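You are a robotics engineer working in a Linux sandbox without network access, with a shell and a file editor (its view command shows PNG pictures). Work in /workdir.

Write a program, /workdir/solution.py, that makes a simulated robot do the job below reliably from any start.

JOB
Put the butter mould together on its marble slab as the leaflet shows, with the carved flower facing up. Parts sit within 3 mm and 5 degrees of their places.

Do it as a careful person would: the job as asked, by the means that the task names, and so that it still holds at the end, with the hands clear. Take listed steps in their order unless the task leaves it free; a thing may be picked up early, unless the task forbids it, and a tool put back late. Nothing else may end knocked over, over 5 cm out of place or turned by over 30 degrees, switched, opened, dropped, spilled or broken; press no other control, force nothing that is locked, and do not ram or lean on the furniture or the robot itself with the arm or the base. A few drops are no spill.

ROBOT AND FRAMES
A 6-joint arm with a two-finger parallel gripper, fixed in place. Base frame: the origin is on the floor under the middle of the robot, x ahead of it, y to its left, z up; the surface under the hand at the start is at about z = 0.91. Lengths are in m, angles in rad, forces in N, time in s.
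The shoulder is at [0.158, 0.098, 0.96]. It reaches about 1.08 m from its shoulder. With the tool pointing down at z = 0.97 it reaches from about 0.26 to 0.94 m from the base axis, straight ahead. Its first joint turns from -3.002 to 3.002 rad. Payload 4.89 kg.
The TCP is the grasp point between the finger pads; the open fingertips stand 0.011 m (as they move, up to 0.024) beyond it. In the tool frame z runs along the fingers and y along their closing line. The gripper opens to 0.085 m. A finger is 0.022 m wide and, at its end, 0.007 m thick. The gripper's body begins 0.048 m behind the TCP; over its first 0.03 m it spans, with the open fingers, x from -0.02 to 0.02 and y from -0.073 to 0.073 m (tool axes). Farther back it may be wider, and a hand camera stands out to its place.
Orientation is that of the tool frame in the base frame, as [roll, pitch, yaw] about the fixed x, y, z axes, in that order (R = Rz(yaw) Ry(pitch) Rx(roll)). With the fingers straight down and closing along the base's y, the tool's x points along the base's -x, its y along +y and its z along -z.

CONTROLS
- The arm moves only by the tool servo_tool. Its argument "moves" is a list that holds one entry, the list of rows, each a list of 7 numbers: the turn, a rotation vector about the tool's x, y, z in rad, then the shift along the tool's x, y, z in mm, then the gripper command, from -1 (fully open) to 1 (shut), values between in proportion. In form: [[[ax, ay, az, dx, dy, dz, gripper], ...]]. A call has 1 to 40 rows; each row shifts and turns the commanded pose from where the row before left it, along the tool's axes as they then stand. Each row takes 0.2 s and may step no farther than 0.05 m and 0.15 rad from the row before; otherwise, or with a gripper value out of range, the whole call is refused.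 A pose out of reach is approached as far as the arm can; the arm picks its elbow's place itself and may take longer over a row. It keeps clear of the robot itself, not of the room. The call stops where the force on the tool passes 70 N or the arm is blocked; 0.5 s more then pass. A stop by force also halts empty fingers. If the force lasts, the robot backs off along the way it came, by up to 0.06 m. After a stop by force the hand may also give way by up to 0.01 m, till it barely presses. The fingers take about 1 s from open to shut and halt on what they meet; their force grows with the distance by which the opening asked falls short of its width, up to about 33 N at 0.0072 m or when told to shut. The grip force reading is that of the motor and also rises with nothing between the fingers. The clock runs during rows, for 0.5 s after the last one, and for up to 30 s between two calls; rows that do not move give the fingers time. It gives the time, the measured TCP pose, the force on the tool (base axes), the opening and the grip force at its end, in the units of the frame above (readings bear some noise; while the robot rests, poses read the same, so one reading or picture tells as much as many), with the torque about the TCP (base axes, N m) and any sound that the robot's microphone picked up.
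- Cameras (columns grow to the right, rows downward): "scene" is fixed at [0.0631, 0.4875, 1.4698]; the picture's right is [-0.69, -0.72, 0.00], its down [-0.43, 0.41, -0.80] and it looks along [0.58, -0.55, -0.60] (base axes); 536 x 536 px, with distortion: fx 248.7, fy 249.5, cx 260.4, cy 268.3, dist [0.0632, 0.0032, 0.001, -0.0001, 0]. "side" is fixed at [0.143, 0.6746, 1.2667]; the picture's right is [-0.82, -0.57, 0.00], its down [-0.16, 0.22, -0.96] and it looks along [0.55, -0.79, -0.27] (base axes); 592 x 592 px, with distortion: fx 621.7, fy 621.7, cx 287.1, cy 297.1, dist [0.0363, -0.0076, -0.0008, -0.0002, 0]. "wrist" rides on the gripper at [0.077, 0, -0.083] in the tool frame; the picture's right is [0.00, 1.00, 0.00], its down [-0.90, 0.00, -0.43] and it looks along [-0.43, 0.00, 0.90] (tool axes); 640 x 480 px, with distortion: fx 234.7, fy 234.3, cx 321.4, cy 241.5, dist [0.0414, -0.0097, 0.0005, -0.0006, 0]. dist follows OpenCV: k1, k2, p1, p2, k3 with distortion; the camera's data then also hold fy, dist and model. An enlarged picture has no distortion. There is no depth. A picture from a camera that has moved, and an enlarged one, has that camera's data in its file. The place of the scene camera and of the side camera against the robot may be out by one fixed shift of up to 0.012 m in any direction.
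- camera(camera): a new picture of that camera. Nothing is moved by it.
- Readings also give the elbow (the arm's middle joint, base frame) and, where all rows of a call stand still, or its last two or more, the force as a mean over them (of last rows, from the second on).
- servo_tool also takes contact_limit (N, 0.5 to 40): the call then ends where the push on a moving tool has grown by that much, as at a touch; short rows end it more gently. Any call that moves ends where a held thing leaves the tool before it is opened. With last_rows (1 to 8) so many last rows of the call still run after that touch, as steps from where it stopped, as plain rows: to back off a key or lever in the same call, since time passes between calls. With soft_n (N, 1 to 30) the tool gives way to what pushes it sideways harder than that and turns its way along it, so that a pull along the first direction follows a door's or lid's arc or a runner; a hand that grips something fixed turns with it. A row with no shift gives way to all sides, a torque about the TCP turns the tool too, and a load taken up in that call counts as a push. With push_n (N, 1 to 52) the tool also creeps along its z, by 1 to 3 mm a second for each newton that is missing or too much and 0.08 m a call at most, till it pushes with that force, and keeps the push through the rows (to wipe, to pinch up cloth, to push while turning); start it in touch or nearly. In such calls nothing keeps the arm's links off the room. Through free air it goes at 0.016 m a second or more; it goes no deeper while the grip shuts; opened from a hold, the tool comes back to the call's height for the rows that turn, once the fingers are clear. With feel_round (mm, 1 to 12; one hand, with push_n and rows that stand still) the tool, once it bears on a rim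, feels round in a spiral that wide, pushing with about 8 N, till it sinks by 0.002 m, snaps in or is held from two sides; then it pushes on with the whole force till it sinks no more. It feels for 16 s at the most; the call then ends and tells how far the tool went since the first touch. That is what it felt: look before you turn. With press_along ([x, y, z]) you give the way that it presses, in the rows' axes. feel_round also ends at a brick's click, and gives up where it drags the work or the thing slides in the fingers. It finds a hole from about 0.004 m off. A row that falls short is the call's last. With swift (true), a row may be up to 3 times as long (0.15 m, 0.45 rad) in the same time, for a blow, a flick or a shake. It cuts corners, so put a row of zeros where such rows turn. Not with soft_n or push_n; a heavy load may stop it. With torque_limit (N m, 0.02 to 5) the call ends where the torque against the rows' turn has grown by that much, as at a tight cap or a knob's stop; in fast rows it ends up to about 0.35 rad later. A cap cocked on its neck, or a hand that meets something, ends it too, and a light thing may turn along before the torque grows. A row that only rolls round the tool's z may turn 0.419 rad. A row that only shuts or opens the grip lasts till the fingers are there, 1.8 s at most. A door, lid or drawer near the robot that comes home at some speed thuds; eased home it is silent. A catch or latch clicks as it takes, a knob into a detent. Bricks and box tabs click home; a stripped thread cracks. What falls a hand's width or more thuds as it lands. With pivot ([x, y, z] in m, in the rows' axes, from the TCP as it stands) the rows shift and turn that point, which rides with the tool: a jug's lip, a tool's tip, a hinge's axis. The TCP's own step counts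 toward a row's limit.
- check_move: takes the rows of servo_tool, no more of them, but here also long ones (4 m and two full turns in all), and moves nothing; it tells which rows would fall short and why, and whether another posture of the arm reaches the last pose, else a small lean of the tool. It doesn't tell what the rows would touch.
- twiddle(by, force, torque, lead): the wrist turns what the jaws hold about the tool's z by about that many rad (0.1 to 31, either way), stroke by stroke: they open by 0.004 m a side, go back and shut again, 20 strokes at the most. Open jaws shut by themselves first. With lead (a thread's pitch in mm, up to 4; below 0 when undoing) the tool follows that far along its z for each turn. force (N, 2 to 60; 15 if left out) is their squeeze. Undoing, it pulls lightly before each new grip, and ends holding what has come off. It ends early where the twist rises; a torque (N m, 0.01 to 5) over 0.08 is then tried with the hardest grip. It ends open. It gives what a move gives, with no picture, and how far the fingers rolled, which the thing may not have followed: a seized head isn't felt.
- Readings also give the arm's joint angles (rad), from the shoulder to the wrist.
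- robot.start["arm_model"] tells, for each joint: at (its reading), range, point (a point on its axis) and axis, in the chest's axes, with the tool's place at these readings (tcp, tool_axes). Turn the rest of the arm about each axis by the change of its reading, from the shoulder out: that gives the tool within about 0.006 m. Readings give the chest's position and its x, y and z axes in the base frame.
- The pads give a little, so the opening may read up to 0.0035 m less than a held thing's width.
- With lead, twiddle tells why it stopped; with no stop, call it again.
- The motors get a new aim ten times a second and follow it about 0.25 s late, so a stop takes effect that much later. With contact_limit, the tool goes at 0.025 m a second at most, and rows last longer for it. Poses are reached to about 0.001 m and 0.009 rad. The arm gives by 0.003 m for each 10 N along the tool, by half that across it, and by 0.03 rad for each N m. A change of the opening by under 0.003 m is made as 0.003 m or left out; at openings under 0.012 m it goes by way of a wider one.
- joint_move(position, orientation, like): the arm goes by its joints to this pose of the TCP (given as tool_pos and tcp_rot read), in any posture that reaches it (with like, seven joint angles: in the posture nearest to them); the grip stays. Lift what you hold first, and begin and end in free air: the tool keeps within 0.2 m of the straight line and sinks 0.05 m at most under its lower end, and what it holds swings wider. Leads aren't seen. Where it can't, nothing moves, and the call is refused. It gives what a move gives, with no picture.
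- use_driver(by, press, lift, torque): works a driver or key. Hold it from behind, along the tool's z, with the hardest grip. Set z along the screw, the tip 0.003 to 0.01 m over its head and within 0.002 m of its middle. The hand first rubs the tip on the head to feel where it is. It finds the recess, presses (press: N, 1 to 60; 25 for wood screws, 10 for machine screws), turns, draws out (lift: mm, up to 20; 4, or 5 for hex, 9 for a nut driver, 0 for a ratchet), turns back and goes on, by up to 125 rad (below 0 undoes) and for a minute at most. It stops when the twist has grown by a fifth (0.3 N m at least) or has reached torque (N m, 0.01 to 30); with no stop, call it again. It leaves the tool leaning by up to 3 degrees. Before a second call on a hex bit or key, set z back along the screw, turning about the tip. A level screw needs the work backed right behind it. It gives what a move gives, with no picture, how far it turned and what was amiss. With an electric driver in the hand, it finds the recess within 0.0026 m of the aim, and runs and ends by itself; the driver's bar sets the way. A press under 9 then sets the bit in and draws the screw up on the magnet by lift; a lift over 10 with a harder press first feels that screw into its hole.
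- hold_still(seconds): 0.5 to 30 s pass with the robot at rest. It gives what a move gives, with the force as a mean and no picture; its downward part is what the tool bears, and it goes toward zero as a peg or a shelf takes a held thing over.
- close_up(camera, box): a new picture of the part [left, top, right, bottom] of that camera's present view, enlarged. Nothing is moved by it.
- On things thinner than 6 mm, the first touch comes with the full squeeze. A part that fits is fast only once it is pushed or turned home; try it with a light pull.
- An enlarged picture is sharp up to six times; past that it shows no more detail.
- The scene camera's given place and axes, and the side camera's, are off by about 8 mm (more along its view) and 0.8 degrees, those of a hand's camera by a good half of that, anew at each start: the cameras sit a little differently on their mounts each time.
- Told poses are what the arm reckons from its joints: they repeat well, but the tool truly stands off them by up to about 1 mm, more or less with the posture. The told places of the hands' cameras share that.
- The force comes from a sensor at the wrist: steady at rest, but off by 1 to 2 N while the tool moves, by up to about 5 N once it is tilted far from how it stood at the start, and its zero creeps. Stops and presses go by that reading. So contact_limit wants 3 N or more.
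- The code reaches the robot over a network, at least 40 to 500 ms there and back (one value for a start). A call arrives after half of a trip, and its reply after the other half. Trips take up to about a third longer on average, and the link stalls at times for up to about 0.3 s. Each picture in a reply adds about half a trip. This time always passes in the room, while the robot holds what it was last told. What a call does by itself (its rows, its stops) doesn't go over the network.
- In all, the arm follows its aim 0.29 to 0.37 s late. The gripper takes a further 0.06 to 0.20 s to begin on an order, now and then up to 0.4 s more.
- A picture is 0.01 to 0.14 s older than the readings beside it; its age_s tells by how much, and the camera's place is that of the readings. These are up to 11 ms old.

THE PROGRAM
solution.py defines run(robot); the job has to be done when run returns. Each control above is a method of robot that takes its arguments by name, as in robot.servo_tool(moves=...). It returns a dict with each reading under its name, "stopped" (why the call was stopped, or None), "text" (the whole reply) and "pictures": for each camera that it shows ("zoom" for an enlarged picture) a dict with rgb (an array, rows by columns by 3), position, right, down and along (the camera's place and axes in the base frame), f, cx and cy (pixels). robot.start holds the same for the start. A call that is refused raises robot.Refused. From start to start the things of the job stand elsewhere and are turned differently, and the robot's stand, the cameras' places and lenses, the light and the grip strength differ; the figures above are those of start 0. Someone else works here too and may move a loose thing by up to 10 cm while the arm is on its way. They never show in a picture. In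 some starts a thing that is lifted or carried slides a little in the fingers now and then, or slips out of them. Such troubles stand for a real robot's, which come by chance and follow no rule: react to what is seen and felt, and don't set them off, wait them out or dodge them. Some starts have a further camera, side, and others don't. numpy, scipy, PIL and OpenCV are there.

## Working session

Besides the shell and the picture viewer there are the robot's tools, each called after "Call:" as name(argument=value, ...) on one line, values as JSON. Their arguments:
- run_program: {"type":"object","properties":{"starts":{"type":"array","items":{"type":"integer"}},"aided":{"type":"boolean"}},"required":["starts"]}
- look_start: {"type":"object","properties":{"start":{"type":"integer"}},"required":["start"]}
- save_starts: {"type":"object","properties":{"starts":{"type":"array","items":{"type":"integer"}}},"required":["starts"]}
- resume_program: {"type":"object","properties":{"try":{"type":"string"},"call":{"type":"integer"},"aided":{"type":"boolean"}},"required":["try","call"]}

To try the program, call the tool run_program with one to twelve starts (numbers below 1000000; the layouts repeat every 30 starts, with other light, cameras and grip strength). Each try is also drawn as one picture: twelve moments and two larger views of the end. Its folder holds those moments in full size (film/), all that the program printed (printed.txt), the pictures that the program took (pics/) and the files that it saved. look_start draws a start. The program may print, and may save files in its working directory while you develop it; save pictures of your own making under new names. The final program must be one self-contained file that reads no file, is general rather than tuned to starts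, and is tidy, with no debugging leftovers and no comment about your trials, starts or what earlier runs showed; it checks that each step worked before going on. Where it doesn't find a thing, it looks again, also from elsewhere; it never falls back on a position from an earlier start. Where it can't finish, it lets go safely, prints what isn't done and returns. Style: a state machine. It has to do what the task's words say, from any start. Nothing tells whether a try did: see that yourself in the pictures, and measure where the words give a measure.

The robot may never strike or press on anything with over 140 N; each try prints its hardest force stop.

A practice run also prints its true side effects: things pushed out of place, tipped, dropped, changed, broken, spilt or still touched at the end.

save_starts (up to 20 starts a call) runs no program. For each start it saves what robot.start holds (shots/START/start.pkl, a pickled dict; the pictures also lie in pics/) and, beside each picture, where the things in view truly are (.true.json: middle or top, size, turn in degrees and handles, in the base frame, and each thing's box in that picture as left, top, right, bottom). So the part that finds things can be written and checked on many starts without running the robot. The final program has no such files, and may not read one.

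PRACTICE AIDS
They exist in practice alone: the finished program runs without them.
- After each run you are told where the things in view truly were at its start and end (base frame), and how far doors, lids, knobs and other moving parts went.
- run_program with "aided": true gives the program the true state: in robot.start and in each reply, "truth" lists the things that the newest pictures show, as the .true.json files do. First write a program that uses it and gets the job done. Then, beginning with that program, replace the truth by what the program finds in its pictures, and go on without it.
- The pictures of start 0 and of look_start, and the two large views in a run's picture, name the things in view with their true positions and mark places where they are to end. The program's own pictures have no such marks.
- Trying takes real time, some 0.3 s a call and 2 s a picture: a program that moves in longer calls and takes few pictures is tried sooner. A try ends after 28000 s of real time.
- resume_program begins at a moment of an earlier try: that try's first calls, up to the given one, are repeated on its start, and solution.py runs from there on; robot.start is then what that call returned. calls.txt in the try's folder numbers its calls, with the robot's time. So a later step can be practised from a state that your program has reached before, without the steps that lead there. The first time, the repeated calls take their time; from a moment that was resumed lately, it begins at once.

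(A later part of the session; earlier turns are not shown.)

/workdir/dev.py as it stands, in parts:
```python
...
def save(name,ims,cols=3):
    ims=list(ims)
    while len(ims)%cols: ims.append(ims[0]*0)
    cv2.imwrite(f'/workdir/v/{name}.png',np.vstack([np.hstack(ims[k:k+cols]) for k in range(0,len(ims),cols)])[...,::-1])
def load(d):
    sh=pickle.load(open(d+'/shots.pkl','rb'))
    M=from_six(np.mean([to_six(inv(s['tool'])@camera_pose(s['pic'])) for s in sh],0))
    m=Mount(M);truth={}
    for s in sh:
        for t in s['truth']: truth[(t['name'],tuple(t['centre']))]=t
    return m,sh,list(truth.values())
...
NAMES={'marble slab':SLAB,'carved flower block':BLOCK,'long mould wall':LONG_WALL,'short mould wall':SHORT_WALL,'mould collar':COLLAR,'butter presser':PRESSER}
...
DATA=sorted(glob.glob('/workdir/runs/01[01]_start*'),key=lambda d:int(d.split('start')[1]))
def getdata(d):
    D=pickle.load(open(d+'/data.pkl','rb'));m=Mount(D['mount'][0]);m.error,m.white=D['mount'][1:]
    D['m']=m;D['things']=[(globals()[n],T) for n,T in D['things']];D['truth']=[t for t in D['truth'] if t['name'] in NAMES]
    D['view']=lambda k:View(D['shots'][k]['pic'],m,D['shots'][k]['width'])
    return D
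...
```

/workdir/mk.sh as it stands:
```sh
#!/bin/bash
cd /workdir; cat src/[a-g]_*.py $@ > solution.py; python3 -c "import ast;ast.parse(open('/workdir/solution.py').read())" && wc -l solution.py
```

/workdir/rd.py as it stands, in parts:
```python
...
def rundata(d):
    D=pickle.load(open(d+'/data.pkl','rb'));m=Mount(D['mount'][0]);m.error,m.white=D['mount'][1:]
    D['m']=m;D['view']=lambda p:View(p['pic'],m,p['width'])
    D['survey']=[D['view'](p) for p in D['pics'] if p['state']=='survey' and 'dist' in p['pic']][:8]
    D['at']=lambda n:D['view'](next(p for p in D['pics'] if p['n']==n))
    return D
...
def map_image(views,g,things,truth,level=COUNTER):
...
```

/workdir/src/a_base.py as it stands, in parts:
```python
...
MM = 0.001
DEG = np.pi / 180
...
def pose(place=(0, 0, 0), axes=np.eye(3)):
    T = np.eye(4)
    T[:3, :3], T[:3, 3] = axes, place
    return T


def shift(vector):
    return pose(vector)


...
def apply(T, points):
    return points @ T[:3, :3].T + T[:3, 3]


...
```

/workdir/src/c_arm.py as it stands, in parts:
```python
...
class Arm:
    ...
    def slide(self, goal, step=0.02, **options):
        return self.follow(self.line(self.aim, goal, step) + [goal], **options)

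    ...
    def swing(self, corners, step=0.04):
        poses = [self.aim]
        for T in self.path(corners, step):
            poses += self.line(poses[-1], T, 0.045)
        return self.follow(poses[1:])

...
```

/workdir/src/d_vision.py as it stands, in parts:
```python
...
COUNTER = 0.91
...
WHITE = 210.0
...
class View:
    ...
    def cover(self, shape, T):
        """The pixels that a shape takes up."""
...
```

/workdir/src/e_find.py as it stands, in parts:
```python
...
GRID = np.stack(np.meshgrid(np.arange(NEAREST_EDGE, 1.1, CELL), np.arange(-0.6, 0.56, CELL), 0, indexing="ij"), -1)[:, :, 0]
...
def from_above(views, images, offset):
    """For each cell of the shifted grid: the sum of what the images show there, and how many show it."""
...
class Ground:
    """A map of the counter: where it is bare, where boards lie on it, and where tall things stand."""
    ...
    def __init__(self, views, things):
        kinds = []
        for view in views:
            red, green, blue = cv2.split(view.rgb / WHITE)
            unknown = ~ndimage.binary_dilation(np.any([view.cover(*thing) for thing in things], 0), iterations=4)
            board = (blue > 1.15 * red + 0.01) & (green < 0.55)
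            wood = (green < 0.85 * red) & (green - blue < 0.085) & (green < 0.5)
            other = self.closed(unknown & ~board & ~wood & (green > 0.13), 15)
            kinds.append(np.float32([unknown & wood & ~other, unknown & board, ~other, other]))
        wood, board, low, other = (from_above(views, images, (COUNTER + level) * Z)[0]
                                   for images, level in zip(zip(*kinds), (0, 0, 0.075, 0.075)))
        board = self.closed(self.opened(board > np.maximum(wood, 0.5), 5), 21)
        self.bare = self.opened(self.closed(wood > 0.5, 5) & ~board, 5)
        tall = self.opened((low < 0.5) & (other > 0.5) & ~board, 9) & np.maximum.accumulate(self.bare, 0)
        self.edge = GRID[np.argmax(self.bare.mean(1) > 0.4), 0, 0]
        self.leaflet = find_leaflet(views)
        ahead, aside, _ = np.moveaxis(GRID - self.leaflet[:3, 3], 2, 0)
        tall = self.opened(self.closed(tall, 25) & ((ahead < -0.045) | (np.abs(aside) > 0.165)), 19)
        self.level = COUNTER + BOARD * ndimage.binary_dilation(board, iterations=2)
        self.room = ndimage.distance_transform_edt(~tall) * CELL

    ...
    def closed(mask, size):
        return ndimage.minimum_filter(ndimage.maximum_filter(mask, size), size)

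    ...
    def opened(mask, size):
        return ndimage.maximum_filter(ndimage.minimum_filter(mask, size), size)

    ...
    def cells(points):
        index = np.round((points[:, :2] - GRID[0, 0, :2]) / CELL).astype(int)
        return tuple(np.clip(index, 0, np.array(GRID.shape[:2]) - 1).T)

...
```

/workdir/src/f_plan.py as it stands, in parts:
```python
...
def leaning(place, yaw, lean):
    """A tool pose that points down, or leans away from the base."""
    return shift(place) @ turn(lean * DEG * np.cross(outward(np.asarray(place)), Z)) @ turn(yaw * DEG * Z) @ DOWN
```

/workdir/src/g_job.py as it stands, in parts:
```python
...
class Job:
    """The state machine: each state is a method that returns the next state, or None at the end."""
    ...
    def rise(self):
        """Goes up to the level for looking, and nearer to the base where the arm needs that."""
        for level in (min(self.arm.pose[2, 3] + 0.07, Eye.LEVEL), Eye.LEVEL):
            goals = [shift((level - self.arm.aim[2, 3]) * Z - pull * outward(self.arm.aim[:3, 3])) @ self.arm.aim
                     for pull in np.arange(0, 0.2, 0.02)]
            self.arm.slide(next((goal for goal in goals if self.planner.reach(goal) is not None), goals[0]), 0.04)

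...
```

View /workdir/v/a.png

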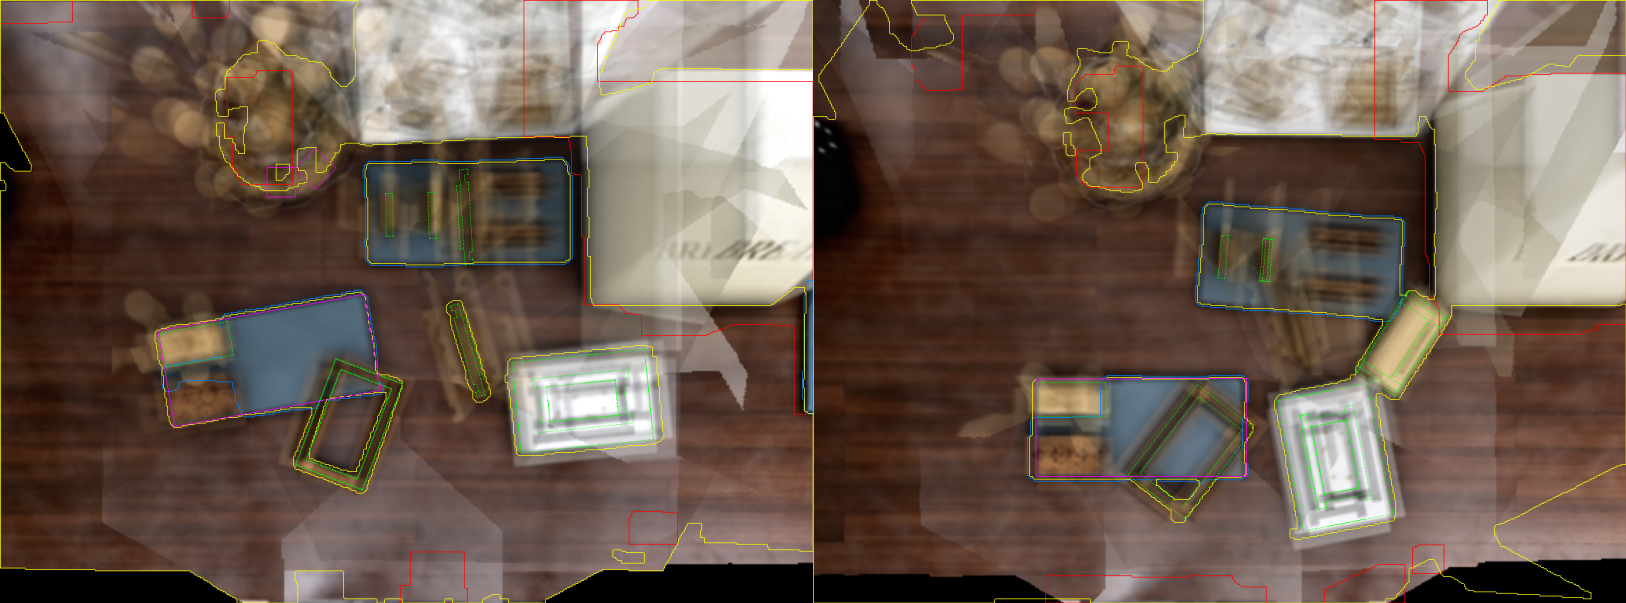

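```bash
cd /workdir && cat > src/x_probe.py <<'E'
def run(robot):
    job=Job(robot);arm=job.arm;job.rise()
    for x,z in ((0.5,1.22),(0.62,1.2),(0.42,1.1)):
        arm.swing([leaning([x,-0.15,z],0,0)])
        for k in range(60):
            ok=arm.slide(shift([0,-0.006,0])@arm.aim,0.006) if arm.joints[0]<-0.8 else arm.slide(shift([0,-0.02,0])@arm.aim,0.02)
            if not ok or arm.joints[0]<-1.1: break
        print(x,z,arm.joints.round(3),arm.pose[:3,3],(arm.reply['stopped'] or '')[:60])
        arm.slide(shift([0,0.1,0])@arm.aim)
        arm.slide(shift([0,0,1.22-z])@arm.aim)
E
./mk.sh src/x_probe.py
cat > sets.py <<'E'
from rd import *
import os
def all_sets():
    sets=[]
    for d in DATA:
        D=pickle.load(open(d+'/data.pkl','rb'));tr=[t for t in D['truth'] if 'size' in t];E=getdata(d)
        V=[E['view'](k) for k in range(len(E['shots'])) if 'dist' in E['shots'][k]['pic']][:8]
        sets.append((d[-7:],V,E['things'],tr))
    for d in sorted(glob.glob('runs/015_start*')):
        D=rundata(d)
        if not D['plans'] or d[-1] in '3': continue
        tr={t['name']:t for p in D['pics'][:8] for t in p['truth'] if 'size' in t}
        sets.append((d[-7:],D['survey'],[(globals()[n],T) for n,T,i in D['plans'][0]['things']],list(tr.values())))
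    return sets
E
cat > t23.py <<'E'
from sets import *
S=all_sets()
print(sorted({(t['name'],tuple(t['size']),tuple(t['foot_top_z'])) for t in S[0][3]+S[-1][3] if t['name'] not in NAMES}))
for n,V,things,tr in S:
    g=Ground(V,things)
    lid=next(t for t in tr if t['name']=='bread bin lid');c=lid['centre'];car=next(t for t in tr if t['name']=='spice carousel')
    res=[]
    for mask in (g.room==0,~g.bare&(g.level==COUNTER)):
        mask=g.opened(mask,15)
        out=[]
        for x in np.arange(c[0]-.14,c[0]+.05,.04):
            P=np.c_[np.full(100,x),c[1]+.139+np.linspace(.06,-.138,100),np.zeros(100)];m=mask[g.cells(P)]
            out.append(60-2*int(np.argmax(m)) if m.any() else -99)
        P=np.c_[c[0]-.149-np.linspace(.06,-.138,100),np.full(100,c[1]+.1),np.zeros(100)];m=mask[g.cells(P)]
        out+=['f',60-2*int(np.argmax(m)),'car']
        for a in (135,180,225,270):
            d=np.array([np.cos(a*DEG),np.sin(a*DEG),0]);r=np.arange(.13,0,-.002);m=mask[g.cells(car['centre']+r[:,None]*d)]
            out.append(int(r[np.argmax(m)]/MM) if m.any() else 0)
        res.append(' '.join(map(str,out)))
    print(n,' | '.join(res))
E
python3 t23.py
```

```text
1297 solution.py
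[('bread bin', (0.27, 0.29, 0.185), (0.91, 1.095)), ('bread bin lid', (0.278, 0.298, 0.062), (1.088, 1.15)), ('butter mould leaflet', (0.3, 0.193, 0.265), (0.91, 1.175)), ('butter print board', (0.3, 0.14, 0.01), (0.91, 0.92)), ('butter wall board', (0.28, 0.14, 0.022), (0.91, 0.932)), ('dog treat', (0.022, 0.022, 0.016), (0.92, 0.936)), ('spice jar', (0.042, 0.042, 0.105), (0.93, 1.035))]Traceback (most recent call last):
  File "/workdir/t23.py", line 6, in <module>
    lid=next(t for t in tr if t['name']=='bread bin lid');c=lid['centre'];car=next(t for t in tr if t['name']=='spice carousel')
                                                                              ~~~~^^^^^^^^^^^^^^^^^^^^^^^^^^^^^^^^^^^^^^^^^^^^^^
StopIteration
```

Call:
run_program(starts=[2,5], aided=true)

```text
start 2: the program ran to its end; ended at 160 s after 106 calls; force stops 0; side effects: none; picture: runs/016_start2/film.png
truly, at the start (base frame, m): marble slab middle [0.53, -0.27, 0.928], turned -84.0 degrees; long mould wall middle [0.603, -0.109, 0.943], turned 17.0 degrees; short mould wall middle [0.795, 0.005, 0.953], turned -89.0 degrees; long mould wall middle [0.793, -0.101, 0.953], turned -176.0 degrees; short mould wall middle [0.797, -0.055, 0.953], turned -89.0 degrees; carved flower block middle [0.53, 0.265, 0.929], turned -80.0 degrees; mould collar middle [0.497, 0.063, 0.925], turned -21.0 degrees; butter presser middle [0.61, 0.28, 0.962], turned -80.0 degrees; butter print board middle [0.587, 0.177, 0.915], turned -80.0 degrees
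truly, at the end (base frame, m): marble slab middle [0.53, -0.27, 0.928], turned -84.0 degrees; long mould wall middle [0.603, -0.109, 0.943], turned 17.0 degrees; short mould wall middle [0.795, 0.005, 0.953], turned -89.0 degrees; long mould wall middle [0.793, -0.101, 0.953], turned -176.0 degrees; short mould wall middle [0.797, -0.055, 0.953], turned -89.0 degrees; carved flower block middle [0.53, 0.265, 0.929], turned -80.0 degrees; mould collar middle [0.497, 0.063, 0.925], turned -21.0 degrees; butter presser middle [0.61, 0.28, 0.962], turned -80.0 degrees; bread bin lid middle [0.81, -0.41, 1.119], turned 90.0 degrees
0.5 1.22 [-1.007  0.318  1.002  1.318  1.571 -1.011] [ 0.499  -0.4457  1.2198] stopped in row 3: the arm was blocked (upper arm on somethin
0.62 1.2 [-0.937  0.934  0.019  0.958  1.571 -0.941] [ 0.619  -0.5355  1.1981] 
0.42 1.1 [-0.984 -0.087  1.763  1.676  1.571 -0.983] [ 0.4208 -0.303   1.1011] stopped in row 2: the arm was blocked (upper arm on somethin

start 5: the program ran to its end; ended at 162 s after 106 calls; force stops 0; side effects: none; picture: runs/016_start5/film.png
truly, at the start (base frame, m): marble slab middle [0.498, -0.116, 0.928], turned 162.0 degrees; long mould wall middle [0.748, -0.221, 0.953], turned -24.0 degrees; short mould wall middle [0.805, 0.01, 0.953], turned -90.0 degrees; long mould wall middle [0.663, -0.07, 0.943], turned 112.0 degrees; short mould wall middle [0.805, -0.05, 0.953], turned -90.0 degrees; carved flower block middle [0.539, 0.262, 0.929], turned -90.0 degrees; mould collar middle [0.535, 0.089, 0.928], turned -17.0 degrees; butter presser middle [0.621, 0.262, 0.962], turned -90.0 degrees; butter print board middle [0.581, 0.165, 0.915], turned -90.0 degrees
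truly, at the end (base frame, m): marble slab middle [0.498, -0.116, 0.928], turned 162.0 degrees; long mould wall middle [0.748, -0.221, 0.953], turned -24.0 degrees; short mould wall middle [0.805, 0.01, 0.953], turned -90.0 degrees; long mould wall middle [0.663, -0.07, 0.943], turned 112.0 degrees; short mould wall middle [0.805, -0.05, 0.953], turned -90.0 degrees; carved flower block middle [0.539, 0.262, 0.929], turned -90.0 degrees; mould collar middle [0.535, 0.089, 0.928], turned -17.0 degrees; butter presser middle [0.621, 0.262, 0.962], turned -90.0 degrees; bread bin lid middle [0.81, -0.41, 1.119], turned 90.0 degrees
0.5 1.22 [-1.009  0.33   0.984  1.314  1.571 -1.005] [ 0.5005 -0.4506  1.2205] stopped in row 2: the arm was blocked (upper arm on somethin
0.62 1.2 [-0.937  0.934  0.021  0.96   1.571 -0.934] [ 0.6198 -0.5351  1.1985] 
0.42 1.1 [-0.984 -0.096  1.775  1.684  1.569 -0.991] [ 0.4194 -0.301   1.0999] stopped in row 2: the arm was blocked (upper arm on somethin
```

```bash
cd /workdir && cat > t23.py <<'E'
from sets import *
S=all_sets()
print(sorted({(t['name'],tuple(t['size']),tuple(t['foot_top_z'])) for s in S for t in s[3] if t['name'] not in NAMES}))
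for n,V,things,tr in S:
    g=Ground(V,things)
    lid=next(t for t in tr if t['name']=='bread bin lid');c=lid['centre'];jars=[t['centre'] for t in tr if t['name']=='spice jar']
    res=[]
    for mask in (g.room==0,~g.bare&(g.level==COUNTER)):
        mask=g.opened(mask,15)
        out=[]
        for x in np.arange(c[0]-.14,c[0]+.05,.04):
            P=np.c_[np.full(100,x),c[1]+.139+np.linspace(.06,-.138,100),np.zeros(100)];m=mask[g.cells(P)]
            out.append(60-2*int(np.argmax(m)) if m.any() else -99)
        P=np.c_[c[0]-.149-np.linspace(.06,-.138,100),np.full(100,c[1]+.1),np.zeros(100)];m=mask[g.cells(P)]
        out+=['f',60-2*int(np.argmax(m)),'jars']
        d=ndimage.distance_transform_edt(~mask)*2-ndimage.distance_transform_edt(mask)*2
        if jars: out+=sorted((-d[g.cells(np.array(jars))]-21).astype(int).tolist())[:3]
        res.append(' '.join(map(str,out)))
    print(n,' | '.join(res))
E
python3 t23.py
```

```text
[('bread bin', (0.27, 0.29, 0.185), (0.91, 1.095)), ('bread bin lid', (0.278, 0.298, 0.062), (1.088, 1.15)), ('butter mould leaflet', (0.3, 0.193, 0.265), (0.91, 1.175)), ('butter print board', (0.3, 0.14, 0.01), (0.91, 0.92)), ('butter wall board', (0.28, 0.14, 0.022), (0.91, 0.932)), ('dog treat', (0.022, 0.022, 0.016), (0.92, 0.936)), ('spice jar', (0.042, 0.042, 0.105), (0.93, 1.035)), ('yellow cone', (0.042, 0.042, 0.05), (0.92, 0.97))]
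_start0 -2 6 10 10 10 f 6 jars -19 -9 -3 | -22 -10 -10 -10 -10 f -10 jars -47 -41 -31
_start3 -6 4 6 6 4 f 34 jars -63 -51 -43 | 36 -8 -6 -8 -8 f -4 jars -25 -19 -7
_start4 -6 2 10 6 6 f 4 jars -99 -96 -81 | -22 -14 -10 -10 -28 f -4 jars -66 -63 -59
_start8 -4 -4 -4 4 4 f 2 jars -17 -9 -4 | -16 -8 -8 60 -16 f -2 jars -33 -9 -5
start11 -4 8 8 8 16 f 2 jars -27 -9 -7 | 60 60 -8 -8 -4 f -6 jars -35 -23 -23
start12 -6 2 6 10 10 f 0 jars -36 -9 -5 | -99 -34 -32 -10 -10 f -32 jars -66 -49 -41
start14 -6 10 10 10 10 f 2 jars -37 -33 -9 | -14 -6 -6 -6 -6 f -6 jars -37 -27 -13
start15 -18 10 14 6 6 f 0 jars -13 -7 -7 | -18 -10 -10 -10 -10 f 60 jars -39 -15 -9
start22 -8 0 0 0 0 f 2 jars -57 -29 -25 | -14 -12 -8 -8 -14 f -6 jars -52 -35 -32
start24 12 12 10 10 10 f 60 jars -69 -47 -19 | -14 -16 -12 -16 -36 f -6 jars -47 -29 -27
start25 0 0 0 2 2 f 2 jars -55 -43 -23 | -20 -26 60 -46 -34 f -10 jars -39 -26 -25
start31 -4 0 4 4 4 f 2 jars -53 -31 -31 | -16 -8 -4 -8 -8 f -6 jars -59 -47 -31
_start0 -6 10 10 10 10 f 6 jars 15 | -14 -10 -10 -10 -10 f -6 jars -19
start14 -6 10 10 10 10 f 2 jars 9 | -14 -6 -6 -6 -6 f -6 jars 21
_start2 -4 -4 -4 0 0 f -4 jars -17 | -16 -12 -12 -12 -8 f 60 jars -29
_start4 -6 10 10 6 6 f 2 jars -17 | -22 -14 -10 -10 -26 f -4 jars -63
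_start5 -4 -4 -4 -4 0 f 0 jars -7 | -20 -24 -34 -48 -52 f -2 jars -33
_start7 -6 10 10 10 10 f 2 jars 11 | -14 -10 -6 -10 -10 f -6 jars -33
```

```bash
cd /workdir && cat > t24.py <<'E'
from sets import *
S=all_sets();n,V,things,tr=S[2]
ims=[]
for k in (2,3,4,5,6,7):
    view=V[k];red,green,blue=cv2.split(view.rgb/WHITE)
    unknown=~ndimage.binary_dilation(np.any([view.cover(*t) for t in things],0),iterations=4)
    board=(blue>1.15*red+.01)&(green<.55);wood=(green<.85*red)&(green-blue<.085)&(green<.5)
    other=Ground.closed(unknown&~board&~wood&(green>.13),15)
    img=np.clip(view.rgb*1.2,0,255).astype(np.uint8)
    cs,_=cv2.findContours(other.astype(np.uint8),cv2.RETR_LIST,cv2.CHAIN_APPROX_NONE);cv2.drawContours(img,cs,-1,(0,255,0),1);ims.append(img)
save('a',ims,3)
E
python3 t24.py
```

```text
(no output)
```

View /workdir/v/a.png

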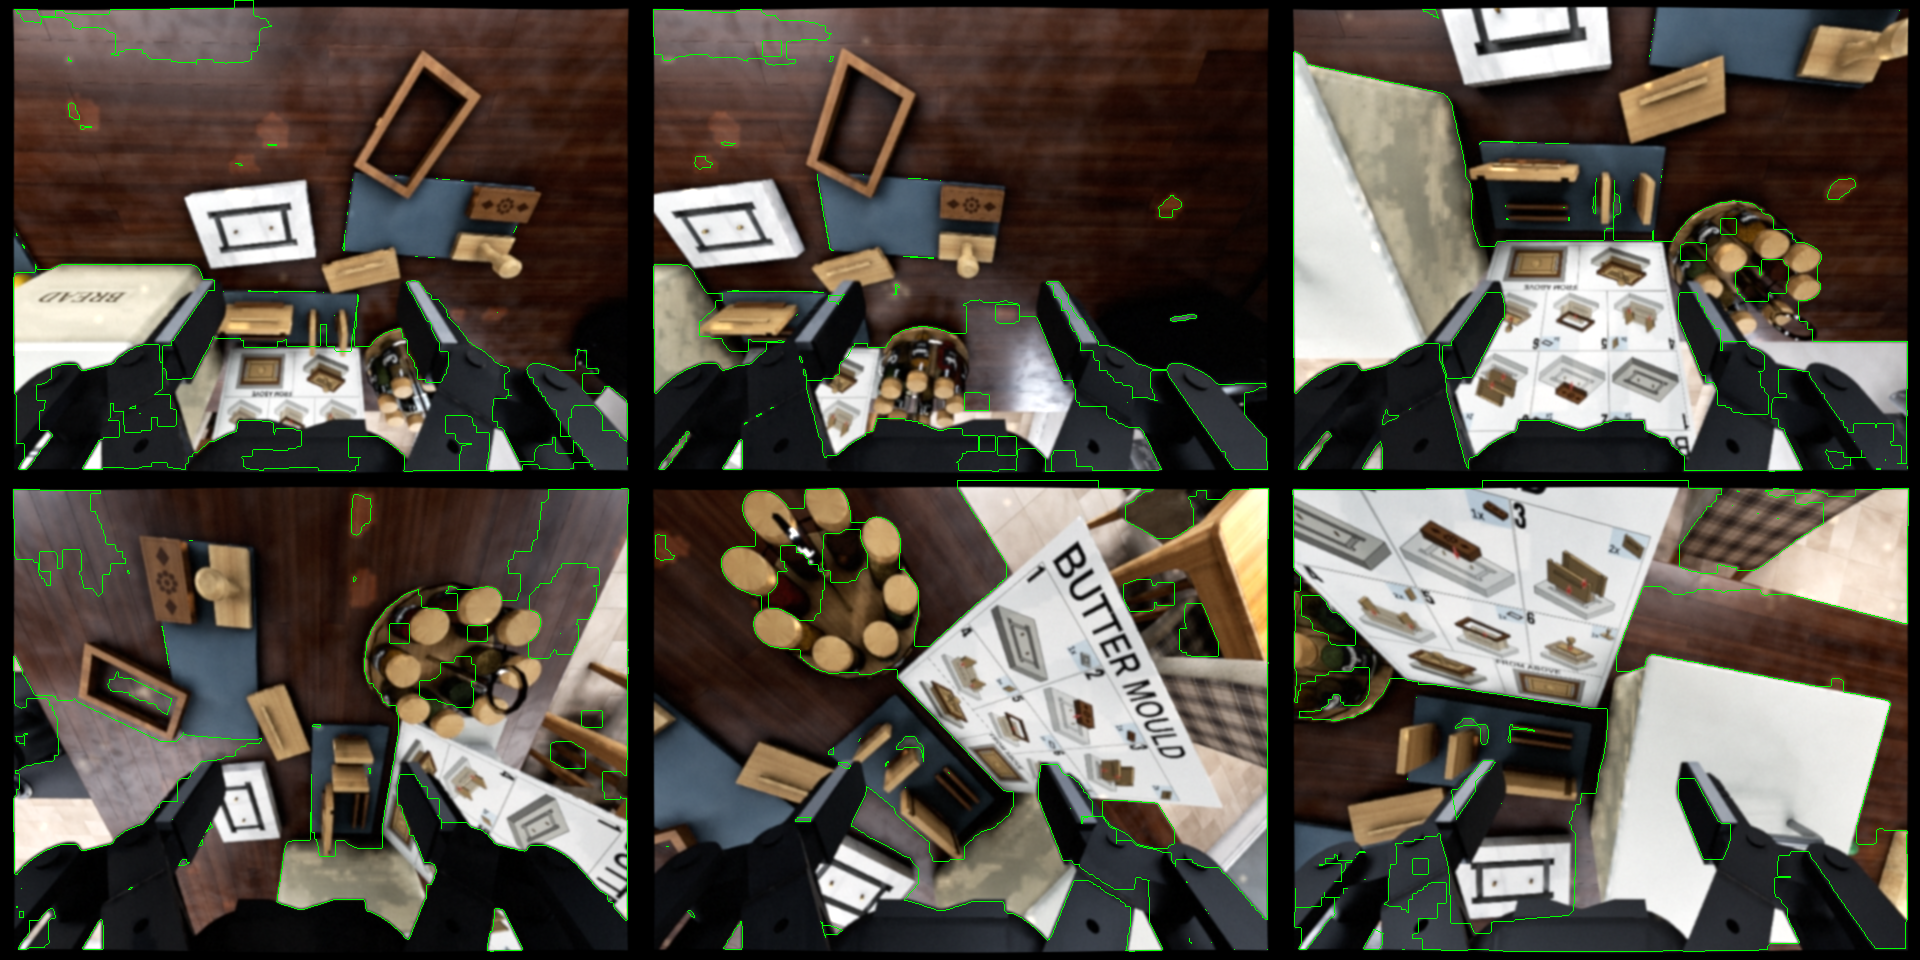

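```bash
cd /workdir && cat > t25.py <<'E'
from sets import *
S=all_sets()
def tall_of(V,things,g,variant):
    kinds=[]
    for view in V:
        red,green,blue=cv2.split(view.rgb/WHITE)
        unknown=~ndimage.binary_dilation(np.any([view.cover(*t) for t in things],0),iterations=4)
        board=(blue>1.15*red+.01)&(green<.55);wood=(green<.85*red)&(green-blue<.085)&(green<.5)
        o=unknown&~board&~wood&(green>.13)
        if variant==0: other=Ground.closed(o,15)
        else:
            o=Ground.opened(o,3)&(view.free>0)
            other=Ground.closed(o,variant)
        kinds.append(np.float32([~other,other]))
    low,other=(from_above(V,im,(COUNTER+.075)*Z)[0] for im in zip(*kinds))
    tall=g.opened((low<.5)&(other>.5)&(g.level==COUNTER),9)&np.maximum.accumulate(g.bare,0)
    ahead,aside,_=np.moveaxis(GRID-g.leaflet[:3,3],2,0)
    return g.opened(g.closed(tall,25)&((ahead<-.045)|(np.abs(aside)>.165)),19)
for n,V,things,tr in S[:12]:
    g=Ground(V,things)
    lid=next(t for t in tr if t['name']=='bread bin lid');c=lid['centre'];jars=[t['centre'] for t in tr if t['name']=='spice jar']
    res=[]
    for var in (0,31,45,61):
        mask=tall_of(V,things,g,var);out=[]
        for x in np.arange(c[0]-.1,c[0]+.05,.07):
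            P=np.c_[np.full(100,x),c[1]+.139+np.linspace(.06,-.138,100),np.zeros(100)];m=mask[g.cells(P)]
            out.append(60-2*int(np.argmax(m)) if m.any() else -99)
        d=ndimage.distance_transform_edt(~mask)*2-ndimage.distance_transform_edt(mask)*2
        out+=['j']+sorted((-d[g.cells(np.array(jars))]-21).astype(int).tolist())[:2]+['p',int(min(d[g.cells(apply(T,s.skin))].min() for s,T in things))]
        res.append(' '.join(map(str,out)))
    print(n,' | '.join(res))
E
python3 t25.py
```

```text
_start0 6 10 10 j -19 -9 p 64 | 10 10 10 j -15 -9 p 65 | 10 18 18 j -15 -9 p 64 | 30 18 18 j -15 -9 p 64
_start3 4 6 4 j -63 -51 p 7 | 4 6 4 j -63 -43 p 7 | 4 6 6 j -63 -43 p 7 | 4 6 6 j -63 -43 p 7
_start4 2 6 6 j -99 -96 p 26 | 2 6 6 j -63 -47 p 26 | 2 6 6 j -13 -9 p 26 | 2 6 6 j -9 -7 p 26
_start8 -4 -4 4 j -17 -9 p 36 | -4 -4 4 j -15 -11 p 41 | 4 4 4 j -15 -11 p 38 | 4 4 4 j -13 -11 p 34
start11 8 8 16 j -27 -9 p -2 | 8 8 16 j -7 -3 p -2 | 8 24 16 j -7 -3 p -2 | 8 24 16 j -7 -3 p -2
start12 2 10 10 j -36 -9 p 10 | 2 10 10 j -25 -9 p 10 | 14 22 18 j -25 -9 p -4 | 14 22 18 j -25 -9 p -5
start14 6 6 10 j -37 -33 p 22 | 6 6 10 j -9 -4 p 22 | 6 6 14 j -9 -4 p 18 | 6 6 14 j -9 -4 p 18
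start15 10 6 6 j -13 -7 p 4 | 10 10 6 j -11 -9 p 4 | 18 14 6 j -11 -9 p 4 | 18 18 6 j -11 -9 p 4
start22 0 0 -4 j -57 -29 p -14 | 0 0 -4 j -25 -12 p -14 | 8 0 -4 j -25 -12 p -14 | 8 8 -4 j -25 -12 p -14
start24 12 10 10 j -69 -47 p 27 | 12 10 16 j -7 -5 p 26 | 12 10 16 j -5 -5 p 20 | 12 24 16 j -5 -5 p 20
start25 0 2 8 j -55 -43 p 18 | 0 2 18 j -43 -27 p 18 | 0 2 18 j -10 -8 p 18 | 2 4 18 j -10 -7 p 16
start31 0 4 16 j -53 -31 p 60 | 0 4 20 j -53 -31 p 60 | 0 4 20 j -53 -31 p 60 | 0 20 20 j -53 -31 p 60
```

```bash
cd /workdir && python3 - <<'E'
f='src/e_find.py';s=open(f).read()
s=s.replace("other = self.closed(unknown & ~board & ~wood & (green > 0.13), 15)","other = self.closed(self.opened(unknown & ~board & ~wood & (green > 0.13), 3) & (view.free > 0), 33)")
open(f,'w').write(s)
E
cat > t26.py <<'E'
from sets import *
S=all_sets();ims=[]
for n,V,things,tr in S:
    if n in('start22','start11','start15','start12','_start3','start31'):
        g=Ground(V,things);img=map_image(V,g,things,[t for t in tr if t['name'] in('bread bin lid','spice jar')])
        ims.append(cv2.resize(img[:800,100:1100],None,fx=.6,fy=.6,interpolation=cv2.INTER_AREA));print(n)
save('a',ims,3)
E
python3 t26.py
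```

```text
_start3
start11
start12
start15
start22
start31
```

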